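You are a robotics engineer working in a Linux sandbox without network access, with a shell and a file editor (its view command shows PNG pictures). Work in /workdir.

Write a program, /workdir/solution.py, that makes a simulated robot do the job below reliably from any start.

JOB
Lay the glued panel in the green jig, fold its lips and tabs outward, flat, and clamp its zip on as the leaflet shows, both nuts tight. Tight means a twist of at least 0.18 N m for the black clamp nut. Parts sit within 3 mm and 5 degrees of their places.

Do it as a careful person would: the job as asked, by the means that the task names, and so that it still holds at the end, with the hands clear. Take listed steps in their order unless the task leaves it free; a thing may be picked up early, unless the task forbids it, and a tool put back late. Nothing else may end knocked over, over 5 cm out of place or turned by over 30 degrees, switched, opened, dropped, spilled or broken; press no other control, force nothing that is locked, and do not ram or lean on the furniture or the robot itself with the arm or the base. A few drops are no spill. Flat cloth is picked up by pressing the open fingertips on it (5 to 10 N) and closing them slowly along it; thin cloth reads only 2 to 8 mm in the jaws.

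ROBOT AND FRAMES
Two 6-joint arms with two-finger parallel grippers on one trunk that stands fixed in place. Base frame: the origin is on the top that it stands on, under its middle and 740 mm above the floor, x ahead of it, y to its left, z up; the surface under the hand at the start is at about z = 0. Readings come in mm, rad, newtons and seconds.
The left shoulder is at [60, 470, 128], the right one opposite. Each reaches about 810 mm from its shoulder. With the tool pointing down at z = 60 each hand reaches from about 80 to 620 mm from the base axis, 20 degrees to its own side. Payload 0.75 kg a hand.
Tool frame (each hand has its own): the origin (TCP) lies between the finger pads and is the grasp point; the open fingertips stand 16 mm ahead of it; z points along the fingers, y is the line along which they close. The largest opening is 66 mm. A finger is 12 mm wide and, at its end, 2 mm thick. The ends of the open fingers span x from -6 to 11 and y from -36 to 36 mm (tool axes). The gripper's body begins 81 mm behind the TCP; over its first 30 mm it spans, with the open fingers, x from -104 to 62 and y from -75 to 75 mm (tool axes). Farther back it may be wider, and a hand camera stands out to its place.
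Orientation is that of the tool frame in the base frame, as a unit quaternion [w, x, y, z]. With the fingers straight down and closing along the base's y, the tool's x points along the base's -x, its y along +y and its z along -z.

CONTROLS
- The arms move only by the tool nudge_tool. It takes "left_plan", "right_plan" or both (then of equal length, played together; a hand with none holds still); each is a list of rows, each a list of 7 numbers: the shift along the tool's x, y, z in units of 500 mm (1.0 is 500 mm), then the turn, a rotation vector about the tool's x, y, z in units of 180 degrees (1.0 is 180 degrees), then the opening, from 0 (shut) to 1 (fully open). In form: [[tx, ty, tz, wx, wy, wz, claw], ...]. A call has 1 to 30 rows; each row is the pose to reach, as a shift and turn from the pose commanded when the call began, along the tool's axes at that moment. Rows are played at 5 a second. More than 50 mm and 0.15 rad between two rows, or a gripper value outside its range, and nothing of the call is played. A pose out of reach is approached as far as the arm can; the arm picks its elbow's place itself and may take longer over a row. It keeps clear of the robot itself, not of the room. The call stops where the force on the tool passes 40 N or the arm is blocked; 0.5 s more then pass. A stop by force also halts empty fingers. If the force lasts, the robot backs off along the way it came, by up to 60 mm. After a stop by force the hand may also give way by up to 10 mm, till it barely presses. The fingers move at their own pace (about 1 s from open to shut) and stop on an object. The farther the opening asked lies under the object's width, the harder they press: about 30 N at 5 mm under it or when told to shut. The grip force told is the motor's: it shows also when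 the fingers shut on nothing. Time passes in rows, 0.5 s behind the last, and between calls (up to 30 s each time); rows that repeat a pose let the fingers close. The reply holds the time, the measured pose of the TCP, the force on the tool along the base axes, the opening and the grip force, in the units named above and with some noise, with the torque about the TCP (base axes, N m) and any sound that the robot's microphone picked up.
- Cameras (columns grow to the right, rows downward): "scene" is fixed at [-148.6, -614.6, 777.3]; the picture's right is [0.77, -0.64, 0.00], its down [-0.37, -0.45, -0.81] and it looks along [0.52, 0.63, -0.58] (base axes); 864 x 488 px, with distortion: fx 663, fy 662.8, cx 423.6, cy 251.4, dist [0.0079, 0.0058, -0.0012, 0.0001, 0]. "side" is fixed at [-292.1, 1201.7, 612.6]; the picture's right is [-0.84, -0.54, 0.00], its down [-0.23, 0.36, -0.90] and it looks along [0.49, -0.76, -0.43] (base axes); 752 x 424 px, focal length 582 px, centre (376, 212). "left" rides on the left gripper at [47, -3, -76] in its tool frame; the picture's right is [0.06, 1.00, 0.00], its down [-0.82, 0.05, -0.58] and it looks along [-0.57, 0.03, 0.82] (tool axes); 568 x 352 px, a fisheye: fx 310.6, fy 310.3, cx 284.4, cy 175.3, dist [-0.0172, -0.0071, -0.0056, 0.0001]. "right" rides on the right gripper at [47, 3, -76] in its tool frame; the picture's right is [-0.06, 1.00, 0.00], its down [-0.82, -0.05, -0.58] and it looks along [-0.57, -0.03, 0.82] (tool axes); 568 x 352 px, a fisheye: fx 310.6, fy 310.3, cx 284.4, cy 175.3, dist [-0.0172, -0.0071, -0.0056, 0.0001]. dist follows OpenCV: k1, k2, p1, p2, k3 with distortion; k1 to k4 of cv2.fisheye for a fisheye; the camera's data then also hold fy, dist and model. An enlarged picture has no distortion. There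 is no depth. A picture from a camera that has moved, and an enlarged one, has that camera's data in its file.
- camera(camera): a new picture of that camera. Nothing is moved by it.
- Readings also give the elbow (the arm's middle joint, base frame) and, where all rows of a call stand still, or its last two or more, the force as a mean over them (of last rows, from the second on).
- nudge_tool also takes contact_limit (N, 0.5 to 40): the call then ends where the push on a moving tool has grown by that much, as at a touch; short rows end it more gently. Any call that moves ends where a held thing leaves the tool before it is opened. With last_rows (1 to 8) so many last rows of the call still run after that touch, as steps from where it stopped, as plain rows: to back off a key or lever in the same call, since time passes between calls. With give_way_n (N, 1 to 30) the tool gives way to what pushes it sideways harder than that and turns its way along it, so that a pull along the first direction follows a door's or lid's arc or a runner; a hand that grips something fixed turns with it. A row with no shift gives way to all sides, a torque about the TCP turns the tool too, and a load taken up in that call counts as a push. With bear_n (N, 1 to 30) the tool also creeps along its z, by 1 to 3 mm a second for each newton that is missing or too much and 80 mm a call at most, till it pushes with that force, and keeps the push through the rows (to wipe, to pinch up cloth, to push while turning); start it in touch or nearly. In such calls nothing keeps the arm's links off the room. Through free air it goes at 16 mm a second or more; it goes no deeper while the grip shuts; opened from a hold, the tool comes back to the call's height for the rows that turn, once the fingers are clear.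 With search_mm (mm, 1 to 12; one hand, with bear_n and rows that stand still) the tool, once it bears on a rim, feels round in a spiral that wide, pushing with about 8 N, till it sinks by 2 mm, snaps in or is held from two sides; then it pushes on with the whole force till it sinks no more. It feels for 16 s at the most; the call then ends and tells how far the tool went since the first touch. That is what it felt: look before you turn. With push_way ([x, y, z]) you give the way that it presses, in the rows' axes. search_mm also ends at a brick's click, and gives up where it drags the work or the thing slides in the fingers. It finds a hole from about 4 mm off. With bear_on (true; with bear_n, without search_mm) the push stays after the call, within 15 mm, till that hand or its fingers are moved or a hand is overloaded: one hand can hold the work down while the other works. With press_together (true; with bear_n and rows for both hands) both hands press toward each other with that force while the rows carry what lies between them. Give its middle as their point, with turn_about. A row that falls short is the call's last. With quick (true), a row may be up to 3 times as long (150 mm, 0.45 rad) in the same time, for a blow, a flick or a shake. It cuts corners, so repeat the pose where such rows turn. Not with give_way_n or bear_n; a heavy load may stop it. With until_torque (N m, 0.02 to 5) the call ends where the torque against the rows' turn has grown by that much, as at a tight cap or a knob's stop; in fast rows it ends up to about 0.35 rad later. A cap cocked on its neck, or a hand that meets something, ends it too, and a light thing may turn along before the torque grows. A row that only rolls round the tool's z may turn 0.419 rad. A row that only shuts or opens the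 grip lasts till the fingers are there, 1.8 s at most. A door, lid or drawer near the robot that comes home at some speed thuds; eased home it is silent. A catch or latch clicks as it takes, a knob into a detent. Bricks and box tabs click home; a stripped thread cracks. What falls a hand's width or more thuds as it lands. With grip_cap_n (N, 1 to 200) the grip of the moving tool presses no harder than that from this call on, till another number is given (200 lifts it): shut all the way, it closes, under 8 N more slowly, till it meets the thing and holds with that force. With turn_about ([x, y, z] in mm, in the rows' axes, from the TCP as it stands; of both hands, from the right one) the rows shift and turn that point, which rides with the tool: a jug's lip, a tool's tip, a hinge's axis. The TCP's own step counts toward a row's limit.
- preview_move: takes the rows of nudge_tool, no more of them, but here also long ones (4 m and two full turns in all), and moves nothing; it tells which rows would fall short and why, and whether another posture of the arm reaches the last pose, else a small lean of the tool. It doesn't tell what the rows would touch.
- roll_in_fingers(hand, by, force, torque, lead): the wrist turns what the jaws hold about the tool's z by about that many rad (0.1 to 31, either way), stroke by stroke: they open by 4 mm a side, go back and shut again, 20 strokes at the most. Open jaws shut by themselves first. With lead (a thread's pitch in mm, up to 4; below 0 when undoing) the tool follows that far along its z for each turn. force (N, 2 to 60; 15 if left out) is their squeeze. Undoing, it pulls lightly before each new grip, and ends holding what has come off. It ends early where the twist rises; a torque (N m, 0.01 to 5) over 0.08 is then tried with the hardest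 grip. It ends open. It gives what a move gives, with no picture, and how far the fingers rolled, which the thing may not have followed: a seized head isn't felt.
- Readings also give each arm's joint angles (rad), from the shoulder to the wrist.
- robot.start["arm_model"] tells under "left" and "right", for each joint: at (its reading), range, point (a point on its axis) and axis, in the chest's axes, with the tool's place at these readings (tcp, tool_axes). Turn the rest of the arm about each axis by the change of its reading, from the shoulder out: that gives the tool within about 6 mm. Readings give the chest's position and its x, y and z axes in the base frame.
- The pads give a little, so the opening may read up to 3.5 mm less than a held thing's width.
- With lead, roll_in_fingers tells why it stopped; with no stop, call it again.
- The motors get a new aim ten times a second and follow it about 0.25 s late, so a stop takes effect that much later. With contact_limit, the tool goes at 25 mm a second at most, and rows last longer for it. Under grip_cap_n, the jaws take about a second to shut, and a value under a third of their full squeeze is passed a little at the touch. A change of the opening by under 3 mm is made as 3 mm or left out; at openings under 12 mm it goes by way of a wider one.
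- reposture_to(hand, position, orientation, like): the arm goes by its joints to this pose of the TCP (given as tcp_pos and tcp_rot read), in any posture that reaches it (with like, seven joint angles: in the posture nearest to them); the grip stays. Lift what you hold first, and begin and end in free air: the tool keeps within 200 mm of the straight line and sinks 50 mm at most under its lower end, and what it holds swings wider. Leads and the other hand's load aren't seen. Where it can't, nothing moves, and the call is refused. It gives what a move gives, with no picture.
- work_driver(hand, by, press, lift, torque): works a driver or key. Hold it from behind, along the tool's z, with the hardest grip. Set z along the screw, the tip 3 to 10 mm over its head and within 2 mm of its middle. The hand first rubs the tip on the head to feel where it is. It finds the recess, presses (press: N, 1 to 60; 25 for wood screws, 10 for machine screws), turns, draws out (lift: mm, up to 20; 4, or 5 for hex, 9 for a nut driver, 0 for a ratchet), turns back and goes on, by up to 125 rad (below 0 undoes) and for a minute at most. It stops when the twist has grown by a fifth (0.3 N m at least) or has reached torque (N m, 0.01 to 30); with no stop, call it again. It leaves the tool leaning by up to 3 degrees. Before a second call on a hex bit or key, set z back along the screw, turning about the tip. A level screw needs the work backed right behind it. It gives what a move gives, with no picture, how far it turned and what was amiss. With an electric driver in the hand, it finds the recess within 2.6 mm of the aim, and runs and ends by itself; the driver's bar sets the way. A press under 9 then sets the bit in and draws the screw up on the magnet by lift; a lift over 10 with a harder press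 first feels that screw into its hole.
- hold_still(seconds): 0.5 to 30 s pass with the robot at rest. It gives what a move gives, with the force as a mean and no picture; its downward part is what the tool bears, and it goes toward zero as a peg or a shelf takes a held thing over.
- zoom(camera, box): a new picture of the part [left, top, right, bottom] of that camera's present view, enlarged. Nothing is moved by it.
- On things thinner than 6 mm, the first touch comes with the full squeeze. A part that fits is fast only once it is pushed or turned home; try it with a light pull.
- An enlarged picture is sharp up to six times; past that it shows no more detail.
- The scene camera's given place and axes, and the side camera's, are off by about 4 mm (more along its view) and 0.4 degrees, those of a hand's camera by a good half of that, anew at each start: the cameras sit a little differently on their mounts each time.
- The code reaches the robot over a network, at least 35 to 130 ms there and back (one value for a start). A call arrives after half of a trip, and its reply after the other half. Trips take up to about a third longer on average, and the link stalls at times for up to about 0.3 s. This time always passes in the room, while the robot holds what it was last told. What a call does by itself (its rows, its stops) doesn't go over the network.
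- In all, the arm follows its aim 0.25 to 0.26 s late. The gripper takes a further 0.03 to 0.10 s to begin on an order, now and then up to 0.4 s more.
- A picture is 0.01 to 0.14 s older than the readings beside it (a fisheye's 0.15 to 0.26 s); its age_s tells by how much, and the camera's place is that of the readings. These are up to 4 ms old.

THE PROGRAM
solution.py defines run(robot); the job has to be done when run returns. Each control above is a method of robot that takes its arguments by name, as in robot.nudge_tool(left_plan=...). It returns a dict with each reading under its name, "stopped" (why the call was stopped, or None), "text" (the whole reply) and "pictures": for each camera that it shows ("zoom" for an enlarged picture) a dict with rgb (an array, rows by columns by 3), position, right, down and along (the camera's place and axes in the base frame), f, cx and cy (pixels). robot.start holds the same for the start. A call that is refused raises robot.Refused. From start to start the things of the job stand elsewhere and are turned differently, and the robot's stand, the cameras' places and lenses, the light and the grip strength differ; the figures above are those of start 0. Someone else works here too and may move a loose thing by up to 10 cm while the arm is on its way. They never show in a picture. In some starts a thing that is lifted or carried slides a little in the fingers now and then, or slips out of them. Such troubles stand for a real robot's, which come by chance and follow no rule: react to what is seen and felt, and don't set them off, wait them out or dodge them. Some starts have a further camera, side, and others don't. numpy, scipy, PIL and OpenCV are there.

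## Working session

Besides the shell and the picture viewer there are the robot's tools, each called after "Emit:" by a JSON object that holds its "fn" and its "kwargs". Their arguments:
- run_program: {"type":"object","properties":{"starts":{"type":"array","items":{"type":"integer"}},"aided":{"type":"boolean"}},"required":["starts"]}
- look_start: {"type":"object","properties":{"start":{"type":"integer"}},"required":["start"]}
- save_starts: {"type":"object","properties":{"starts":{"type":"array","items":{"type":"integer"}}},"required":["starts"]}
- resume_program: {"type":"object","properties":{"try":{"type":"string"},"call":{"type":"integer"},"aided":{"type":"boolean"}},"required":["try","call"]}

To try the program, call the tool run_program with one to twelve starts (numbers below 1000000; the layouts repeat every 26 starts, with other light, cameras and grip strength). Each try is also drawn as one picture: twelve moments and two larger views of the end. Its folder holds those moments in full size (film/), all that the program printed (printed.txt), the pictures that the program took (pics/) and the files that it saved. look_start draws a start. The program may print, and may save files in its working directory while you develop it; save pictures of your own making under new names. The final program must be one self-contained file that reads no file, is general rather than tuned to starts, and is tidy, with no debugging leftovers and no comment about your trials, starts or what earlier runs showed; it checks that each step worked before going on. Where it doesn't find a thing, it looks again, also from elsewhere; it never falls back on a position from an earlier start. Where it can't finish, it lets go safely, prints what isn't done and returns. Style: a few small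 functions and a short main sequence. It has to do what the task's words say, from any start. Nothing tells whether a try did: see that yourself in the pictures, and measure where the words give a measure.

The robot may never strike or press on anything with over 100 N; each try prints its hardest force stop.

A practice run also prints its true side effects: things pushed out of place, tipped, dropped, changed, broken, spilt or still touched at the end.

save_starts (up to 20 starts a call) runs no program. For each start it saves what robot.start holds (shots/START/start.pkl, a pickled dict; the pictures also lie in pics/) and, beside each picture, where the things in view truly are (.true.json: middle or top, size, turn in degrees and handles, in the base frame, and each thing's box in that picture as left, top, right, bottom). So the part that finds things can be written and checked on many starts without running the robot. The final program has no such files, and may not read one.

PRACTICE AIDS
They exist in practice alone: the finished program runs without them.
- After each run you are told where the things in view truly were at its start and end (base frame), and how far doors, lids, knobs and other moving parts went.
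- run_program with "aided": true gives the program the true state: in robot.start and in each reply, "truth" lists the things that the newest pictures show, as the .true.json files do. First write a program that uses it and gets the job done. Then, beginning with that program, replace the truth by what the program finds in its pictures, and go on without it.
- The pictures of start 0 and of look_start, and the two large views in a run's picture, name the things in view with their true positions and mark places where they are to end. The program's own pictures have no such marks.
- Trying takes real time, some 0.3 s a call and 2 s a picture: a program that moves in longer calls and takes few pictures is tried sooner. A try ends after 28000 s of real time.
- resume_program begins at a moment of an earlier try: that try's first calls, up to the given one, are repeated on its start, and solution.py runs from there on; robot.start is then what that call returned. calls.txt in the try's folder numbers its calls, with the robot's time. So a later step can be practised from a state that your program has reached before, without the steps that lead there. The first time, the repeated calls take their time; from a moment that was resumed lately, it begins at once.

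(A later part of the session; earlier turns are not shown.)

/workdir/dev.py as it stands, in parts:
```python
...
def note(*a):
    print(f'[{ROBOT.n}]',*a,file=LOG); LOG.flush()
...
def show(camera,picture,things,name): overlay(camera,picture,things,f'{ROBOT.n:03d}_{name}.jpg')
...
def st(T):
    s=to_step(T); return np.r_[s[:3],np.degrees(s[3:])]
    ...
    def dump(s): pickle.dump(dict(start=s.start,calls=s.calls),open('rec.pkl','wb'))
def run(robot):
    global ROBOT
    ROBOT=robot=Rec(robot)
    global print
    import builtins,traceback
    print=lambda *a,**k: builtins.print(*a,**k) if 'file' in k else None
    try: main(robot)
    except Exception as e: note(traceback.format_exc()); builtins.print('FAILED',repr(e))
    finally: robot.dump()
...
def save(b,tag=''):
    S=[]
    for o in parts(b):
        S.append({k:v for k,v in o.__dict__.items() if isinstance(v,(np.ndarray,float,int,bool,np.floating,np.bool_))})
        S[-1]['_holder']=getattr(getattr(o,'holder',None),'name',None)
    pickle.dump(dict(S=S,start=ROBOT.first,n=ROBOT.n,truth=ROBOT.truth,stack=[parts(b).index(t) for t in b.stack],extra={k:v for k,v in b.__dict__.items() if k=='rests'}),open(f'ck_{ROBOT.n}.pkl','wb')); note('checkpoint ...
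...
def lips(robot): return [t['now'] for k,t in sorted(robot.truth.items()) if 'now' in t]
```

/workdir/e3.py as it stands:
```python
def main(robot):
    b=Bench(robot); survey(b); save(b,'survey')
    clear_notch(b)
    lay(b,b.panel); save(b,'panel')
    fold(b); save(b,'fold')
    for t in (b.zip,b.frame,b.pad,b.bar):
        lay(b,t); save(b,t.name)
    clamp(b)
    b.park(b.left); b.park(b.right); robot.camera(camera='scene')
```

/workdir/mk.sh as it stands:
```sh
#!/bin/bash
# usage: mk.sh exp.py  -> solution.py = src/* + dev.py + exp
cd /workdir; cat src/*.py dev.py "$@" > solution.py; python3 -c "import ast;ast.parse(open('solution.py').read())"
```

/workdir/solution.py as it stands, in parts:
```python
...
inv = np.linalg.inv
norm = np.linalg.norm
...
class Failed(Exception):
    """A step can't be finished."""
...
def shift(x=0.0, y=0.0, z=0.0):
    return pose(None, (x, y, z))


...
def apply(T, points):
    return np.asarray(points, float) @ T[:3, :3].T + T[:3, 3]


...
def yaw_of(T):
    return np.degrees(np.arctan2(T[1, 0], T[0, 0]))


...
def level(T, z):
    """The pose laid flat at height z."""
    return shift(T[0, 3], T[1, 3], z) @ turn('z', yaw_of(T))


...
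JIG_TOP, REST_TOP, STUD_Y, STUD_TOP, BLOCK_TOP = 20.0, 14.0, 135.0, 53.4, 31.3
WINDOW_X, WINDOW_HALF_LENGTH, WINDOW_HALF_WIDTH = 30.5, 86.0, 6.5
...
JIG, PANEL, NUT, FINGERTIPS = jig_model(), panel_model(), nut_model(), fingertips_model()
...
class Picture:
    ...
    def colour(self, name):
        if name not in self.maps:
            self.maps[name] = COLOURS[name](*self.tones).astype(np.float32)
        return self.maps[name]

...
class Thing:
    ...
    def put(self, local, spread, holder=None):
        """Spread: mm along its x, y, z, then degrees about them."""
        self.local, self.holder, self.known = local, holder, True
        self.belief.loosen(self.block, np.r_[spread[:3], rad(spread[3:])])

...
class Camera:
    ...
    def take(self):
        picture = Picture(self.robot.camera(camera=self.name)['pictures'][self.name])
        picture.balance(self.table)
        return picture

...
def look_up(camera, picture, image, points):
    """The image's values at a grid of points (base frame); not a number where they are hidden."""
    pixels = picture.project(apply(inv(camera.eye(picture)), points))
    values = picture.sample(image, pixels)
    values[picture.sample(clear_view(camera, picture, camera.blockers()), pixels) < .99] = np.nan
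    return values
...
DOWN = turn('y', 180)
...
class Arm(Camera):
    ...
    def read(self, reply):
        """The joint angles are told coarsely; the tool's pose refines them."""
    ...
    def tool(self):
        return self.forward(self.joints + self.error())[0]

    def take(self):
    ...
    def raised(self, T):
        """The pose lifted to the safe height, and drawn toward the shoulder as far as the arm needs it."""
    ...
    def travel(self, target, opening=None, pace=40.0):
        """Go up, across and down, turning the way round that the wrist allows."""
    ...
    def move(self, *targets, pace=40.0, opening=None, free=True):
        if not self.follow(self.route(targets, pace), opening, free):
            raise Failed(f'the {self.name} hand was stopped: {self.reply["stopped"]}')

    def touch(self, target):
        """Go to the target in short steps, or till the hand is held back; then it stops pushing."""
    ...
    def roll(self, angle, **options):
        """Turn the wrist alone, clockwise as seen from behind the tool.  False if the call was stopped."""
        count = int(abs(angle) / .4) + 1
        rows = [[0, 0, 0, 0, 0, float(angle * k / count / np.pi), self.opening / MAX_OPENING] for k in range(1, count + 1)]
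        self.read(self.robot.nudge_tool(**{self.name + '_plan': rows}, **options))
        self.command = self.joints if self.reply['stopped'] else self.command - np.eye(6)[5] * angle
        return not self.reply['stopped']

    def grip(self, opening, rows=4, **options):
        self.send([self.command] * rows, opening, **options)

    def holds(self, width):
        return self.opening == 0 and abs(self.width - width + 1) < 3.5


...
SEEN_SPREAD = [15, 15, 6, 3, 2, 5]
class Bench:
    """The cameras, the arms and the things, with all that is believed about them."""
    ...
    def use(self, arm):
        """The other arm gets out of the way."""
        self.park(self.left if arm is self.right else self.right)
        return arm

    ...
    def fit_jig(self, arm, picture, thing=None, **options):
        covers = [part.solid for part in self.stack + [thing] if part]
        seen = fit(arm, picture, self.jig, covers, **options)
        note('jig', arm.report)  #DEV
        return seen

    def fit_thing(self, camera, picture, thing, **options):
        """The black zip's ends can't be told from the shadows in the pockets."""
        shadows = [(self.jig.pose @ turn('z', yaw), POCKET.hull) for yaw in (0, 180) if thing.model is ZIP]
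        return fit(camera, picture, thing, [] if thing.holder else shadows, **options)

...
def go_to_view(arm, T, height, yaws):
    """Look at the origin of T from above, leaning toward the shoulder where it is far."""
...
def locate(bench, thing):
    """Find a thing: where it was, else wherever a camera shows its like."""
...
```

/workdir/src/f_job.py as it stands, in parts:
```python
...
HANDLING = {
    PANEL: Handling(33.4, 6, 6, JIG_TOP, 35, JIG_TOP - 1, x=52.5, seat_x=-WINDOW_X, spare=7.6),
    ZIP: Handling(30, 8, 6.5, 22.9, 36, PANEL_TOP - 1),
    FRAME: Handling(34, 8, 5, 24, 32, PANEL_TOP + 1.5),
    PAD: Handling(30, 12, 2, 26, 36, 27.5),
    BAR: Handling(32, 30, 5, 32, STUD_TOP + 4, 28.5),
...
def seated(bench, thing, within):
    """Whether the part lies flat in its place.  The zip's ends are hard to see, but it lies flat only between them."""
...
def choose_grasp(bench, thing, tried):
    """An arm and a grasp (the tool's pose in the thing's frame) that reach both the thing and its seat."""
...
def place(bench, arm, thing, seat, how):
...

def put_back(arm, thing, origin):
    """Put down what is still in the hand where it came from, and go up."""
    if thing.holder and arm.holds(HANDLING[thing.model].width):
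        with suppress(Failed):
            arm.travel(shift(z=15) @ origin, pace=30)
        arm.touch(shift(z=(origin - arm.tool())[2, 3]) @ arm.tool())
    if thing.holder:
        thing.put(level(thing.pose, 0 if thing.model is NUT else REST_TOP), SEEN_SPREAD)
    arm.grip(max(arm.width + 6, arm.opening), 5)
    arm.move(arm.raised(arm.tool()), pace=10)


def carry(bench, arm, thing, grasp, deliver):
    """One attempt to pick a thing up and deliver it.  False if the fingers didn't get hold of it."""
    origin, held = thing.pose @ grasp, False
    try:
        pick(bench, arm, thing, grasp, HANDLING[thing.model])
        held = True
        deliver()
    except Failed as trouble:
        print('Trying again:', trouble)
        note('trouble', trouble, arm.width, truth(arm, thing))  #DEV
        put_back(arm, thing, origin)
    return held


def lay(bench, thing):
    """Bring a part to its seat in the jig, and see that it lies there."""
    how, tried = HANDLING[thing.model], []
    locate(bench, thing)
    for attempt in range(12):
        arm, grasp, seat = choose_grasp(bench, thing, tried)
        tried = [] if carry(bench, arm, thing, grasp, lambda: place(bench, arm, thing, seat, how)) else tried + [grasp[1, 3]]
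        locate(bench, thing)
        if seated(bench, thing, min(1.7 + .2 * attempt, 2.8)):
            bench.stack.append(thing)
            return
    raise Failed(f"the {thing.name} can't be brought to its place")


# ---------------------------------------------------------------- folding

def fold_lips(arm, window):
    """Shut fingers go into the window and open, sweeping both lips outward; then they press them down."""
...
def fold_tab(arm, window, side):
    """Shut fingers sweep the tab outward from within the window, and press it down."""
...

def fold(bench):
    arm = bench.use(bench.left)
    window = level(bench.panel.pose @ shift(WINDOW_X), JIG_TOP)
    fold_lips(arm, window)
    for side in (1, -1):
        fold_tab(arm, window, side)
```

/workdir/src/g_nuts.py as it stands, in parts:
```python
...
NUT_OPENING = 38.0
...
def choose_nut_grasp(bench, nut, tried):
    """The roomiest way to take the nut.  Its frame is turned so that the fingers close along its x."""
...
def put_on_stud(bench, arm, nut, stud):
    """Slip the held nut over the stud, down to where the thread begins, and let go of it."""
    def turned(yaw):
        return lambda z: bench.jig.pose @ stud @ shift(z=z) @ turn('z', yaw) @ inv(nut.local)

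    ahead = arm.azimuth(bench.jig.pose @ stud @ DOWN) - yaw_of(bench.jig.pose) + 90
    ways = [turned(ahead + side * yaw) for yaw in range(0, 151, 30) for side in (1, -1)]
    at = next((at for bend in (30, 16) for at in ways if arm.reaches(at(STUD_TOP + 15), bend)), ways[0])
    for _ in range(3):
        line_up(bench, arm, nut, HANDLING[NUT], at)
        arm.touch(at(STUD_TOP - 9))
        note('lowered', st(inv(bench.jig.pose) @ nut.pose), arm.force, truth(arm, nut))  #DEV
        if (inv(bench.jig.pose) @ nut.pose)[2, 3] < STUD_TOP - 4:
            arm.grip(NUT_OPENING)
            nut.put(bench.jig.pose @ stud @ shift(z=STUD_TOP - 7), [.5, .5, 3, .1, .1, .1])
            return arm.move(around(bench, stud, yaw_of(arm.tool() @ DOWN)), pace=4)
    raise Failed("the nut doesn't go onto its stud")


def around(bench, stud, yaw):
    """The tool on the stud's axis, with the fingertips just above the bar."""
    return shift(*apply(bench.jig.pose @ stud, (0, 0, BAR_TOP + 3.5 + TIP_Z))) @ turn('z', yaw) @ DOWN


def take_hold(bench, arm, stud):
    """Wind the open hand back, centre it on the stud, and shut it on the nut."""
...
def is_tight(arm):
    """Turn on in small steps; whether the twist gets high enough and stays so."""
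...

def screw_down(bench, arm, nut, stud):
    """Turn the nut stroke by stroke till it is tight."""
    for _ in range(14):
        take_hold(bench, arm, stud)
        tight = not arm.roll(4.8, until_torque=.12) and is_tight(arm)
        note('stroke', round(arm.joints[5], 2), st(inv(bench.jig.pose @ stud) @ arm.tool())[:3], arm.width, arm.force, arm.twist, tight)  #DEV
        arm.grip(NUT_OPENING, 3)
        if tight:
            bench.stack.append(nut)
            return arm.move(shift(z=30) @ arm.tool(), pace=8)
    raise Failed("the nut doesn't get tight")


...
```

View /workdir/v/m.png

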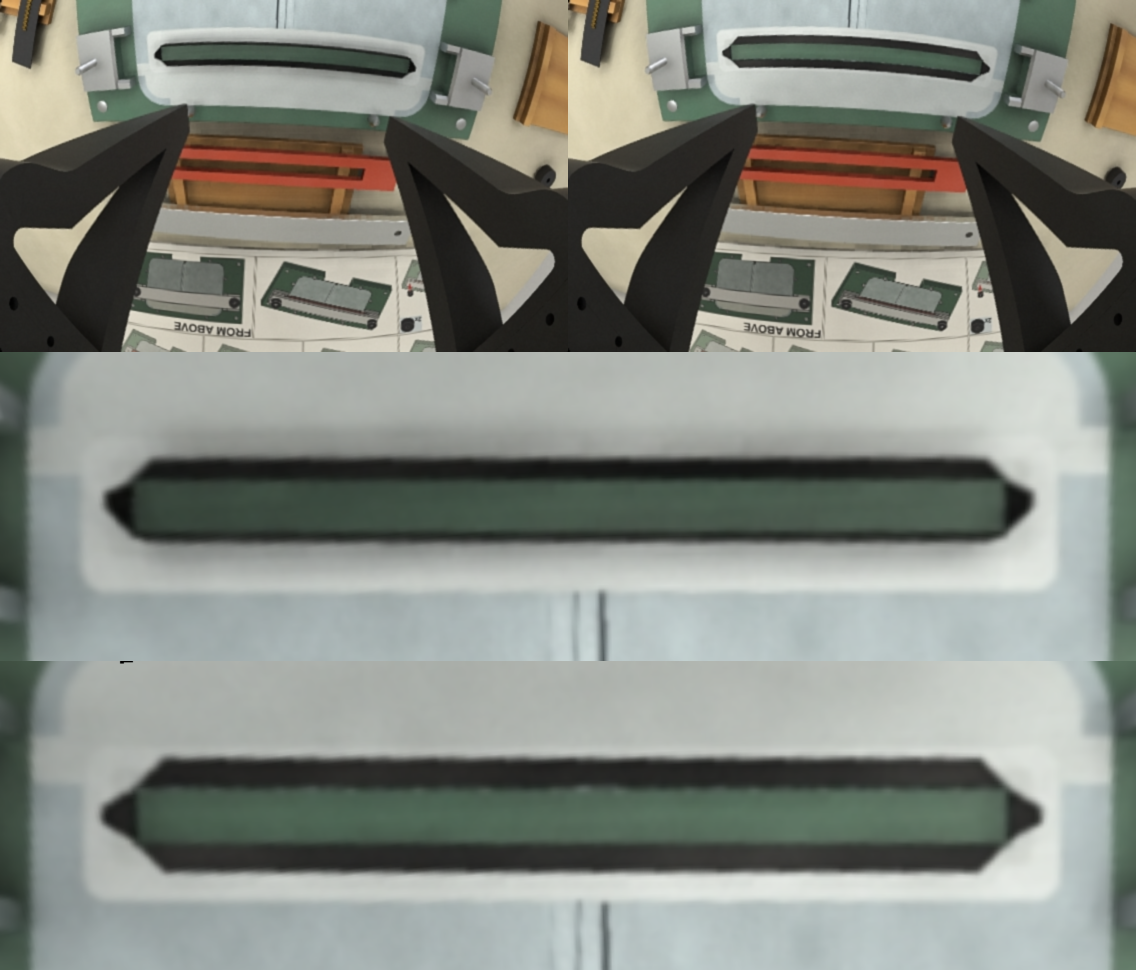

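```bash
cd /workdir && python3 - <<'EOF'
p='src/f_job.py'; s=open(p).read()
old=s[s.index('def put_back(arm, thing, origin):'):s.index('def carry(')]
new='''def let_go(arm):
    arm.grip(max(arm.width + 6, arm.opening), 5)
    arm.move(arm.raised(arm.tool()), pace=10)


def put_back(arm, thing, origin):
    """Put down what is still in the hand where it came from, and go up."""
    if thing.holder and arm.holds(HANDLING[thing.model].width):
        with suppress(Failed):
            arm.travel(shift(z=15) @ origin, pace=30)
        arm.touch(shift(z=(origin - arm.tool())[2, 3]) @ arm.tool())
    if thing.holder:
        thing.put(level(thing.pose, 0 if thing.model is NUT else REST_TOP), SEEN_SPREAD)
    let_go(arm)


'''
s=s.replace(old,new)
old=s[s.index('def lay(bench, thing):'):s.index('# ---------------------------------------------------------------- folding')]
new='''def lay(bench, thing):
    """Bring a part to its seat in the jig, and see that it lies there."""
    how, tried = HANDLING[thing.model], []
    for attempt in range(9):
        locate(bench, thing)
        if seated(bench, thing, min(1.5 + .2 * attempt, 2.8)):
            return bench.stack.append(thing)
        arm, grasp, seat = choose_grasp(bench, thing, tried)
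        tried = [] if carry(bench, arm, thing, grasp, lambda: place(bench, arm, thing, seat, how)) else tried + [grasp[1, 3]]
    raise Failed(f"the {thing.name} can't be brought to its place")


'''
s=s.replace(old,new)
old=s[s.index('def fold(bench):'):]
new='''def window_of(panel):
    return level(panel.pose @ shift(WINDOW_X), JIG_TOP)


def folded(bench, arm, side):
    """Seen from straight above one end of the window, the dark lips and the tab reach this far out only if flat."""
    go_to_view(arm, window_of(bench.panel) @ shift(44, side * 88), 110, [0])
    picture = arm.take()
    bench.fit_jig(arm, picture, bench.panel, widest=8)
    bench.fit_thing(arm, picture, bench.panel, widest=8)
    edges = [[(x, side * y, 2) for x, y in [(9.6, 65), (-9.6, 65), (0, 89.2)]]]
    note('folded', side, arm.report, look_up(arm, picture, picture.tones[0], apply(window_of(bench.panel), edges)), lips(arm.robot))  #DEV
    show(arm, picture, [bench.jig, bench.panel], 'folded')  #DEV
    return (look_up(arm, picture, picture.colour('dark'), apply(window_of(bench.panel), edges)) > .5).all()


def fold(bench):
    arm = bench.use(bench.left)
    fold_lips(arm, window_of(bench.panel))
    for side in (1, -1):
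        fold_tab(arm, window_of(bench.panel), side)
    if not all([folded(bench, arm, side) for side in (-1, 1)]):
        raise Failed("the lips and tabs don't all lie flat")
'''
s=s.replace(old,new)
open(p,'w').write(s)

p='src/g_nuts.py'; s=open(p).read()
s=s.replace("""            nut.put(bench.jig.pose @ stud @ shift(z=STUD_TOP - 7), [.5, .5, 3, .1, .1, .1])
            return arm.move(around(bench, stud, yaw_of(arm.tool() @ DOWN)), pace=4)
""","""            nut.put(bench.jig.pose @ stud @ shift(z=STUD_TOP - 7), [.5, .5, 3, .1, .1, .1])
            return bench.stack.append(nut)
""")
old=s[s.index('def screw_down('):]
new='''def screw_down(bench, stud):
    """Turn the nut on this stud stroke by stroke till it is tight."""
    arm = bench.use(bench.left)
    start = around(bench, stud, yaw_of(arm.tool() @ DOWN))
    if norm((start - arm.tool())[:2, 3]) > 15:
        arm.travel(shift(z=20) @ start, NUT_OPENING)
    arm.move(start, pace=4, opening=NUT_OPENING)
    for _ in range(14):
        take_hold(bench, arm, stud)
        tight = not arm.roll(4.8, until_torque=.12) and is_tight(arm)
        note('stroke', round(arm.joints[5], 2), st(inv(bench.jig.pose @ stud) @ arm.tool())[:3], arm.width, arm.force, arm.twist, tight)  #DEV
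        arm.grip(NUT_OPENING, 3)
        if tight:
            return arm.move(shift(z=30) @ arm.tool(), pace=8)
    raise Failed("the nut doesn't get tight")


def fetch_nut(bench, nut, stud):
    """Find a nut and put it on a stud.  The other one is looked for first, so that the hand keeps clear of it."""
    tried = []
    for other in bench.nuts:
        if other is not nut and not other.known:
            locate(bench, other)
    for _ in range(8):
        locate(bench, nut)
        arm, grasp, yaw = choose_nut_grasp(bench, nut, tried)
        tried = [] if carry(bench, arm, nut, grasp, lambda: put_on_stud(bench, arm, nut, stud)) else tried + [yaw]
        if nut in bench.stack:
            return
    raise Failed("a nut can't be put on its stud")
'''
s=s.replace(old,new)
open(p,'w').write(s)

open('src/h_main.py','w').write('''

# ---------------------------------------------------------------- the job

def succeeds(bench, step, *arguments):
    """Give a step three tries; after a failed one the hands let go and rise."""
    for _ in range(3):
        try:
            step(bench, *arguments)
            return True
        except (Failed, bench.robot.Refused, np.linalg.LinAlgError) as trouble:
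            print('Trouble:', trouble)
            note('setback', trouble)  #DEV
            for arm in (bench.left, bench.right):
                with suppress(Failed, bench.robot.Refused):
                    let_go(arm)
    return False


def run(robot):
    bench = Bench(robot)
    bench = prepare(bench)  #DEV
    steps = [('find the jig', survey), ('clear its notch', clear_notch), ('lay the panel', lay, bench.panel),
             ('fold the lips and tabs', fold)]
    steps += [(f'lay the {part.name}', lay, part) for part in (bench.zip, bench.frame, bench.pad, bench.bar)]
    for nut, side, stud in zip(bench.nuts, ('left', 'right'), (shift(y=STUD_Y), shift(y=-STUD_Y))):
        steps += [(f'put on the {side} nut', fetch_nut, nut, stud), (f'tighten the {side} nut', screw_down, stud)]
    steps = steps[FIRST:LAST]  #DEV
    while steps and succeeds(bench, *steps[0][1:]):
        save(bench, steps[0][0])  #DEV
        steps.pop(0)
    for arm in (bench.left, bench.right):
        succeeds(bench, Bench.park, arm)
    print('Not done: ' + '; '.join(step[0] for step in steps) if steps else 'The zip is clamped and both nuts are tight.')
    finish(bench, steps)  #DEV
''')
s=open('dev.py').read()
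s=s.replace("def run(robot):\n    global ROBOT","job=run; FIRST,LAST=0,None\ndef prepare(b): return b\ndef finish(b,steps):\n    b.robot.camera(camera='scene'); note('FINISH', [s[0] for s in steps])\n    if steps: import builtins; builtins.print('NOT DONE',steps[0][0])\ndef main(robot): job(robot)\ndef run(robot):\n    global ROBOT")
open('dev.py','w').write(s)
open('e3.py','w').write('')
open('final.sh','w').write('''#!/bin/bash
cd /workdir; cat src/*.py | grep -v '#DEV$' > solution.py; python3 -c "import ast;ast.parse(open('solution.py').read())"; wc solution.py
''')
EOF
chmod +x final.sh; ./mk.sh e3.py
```

```text
(no output)
```

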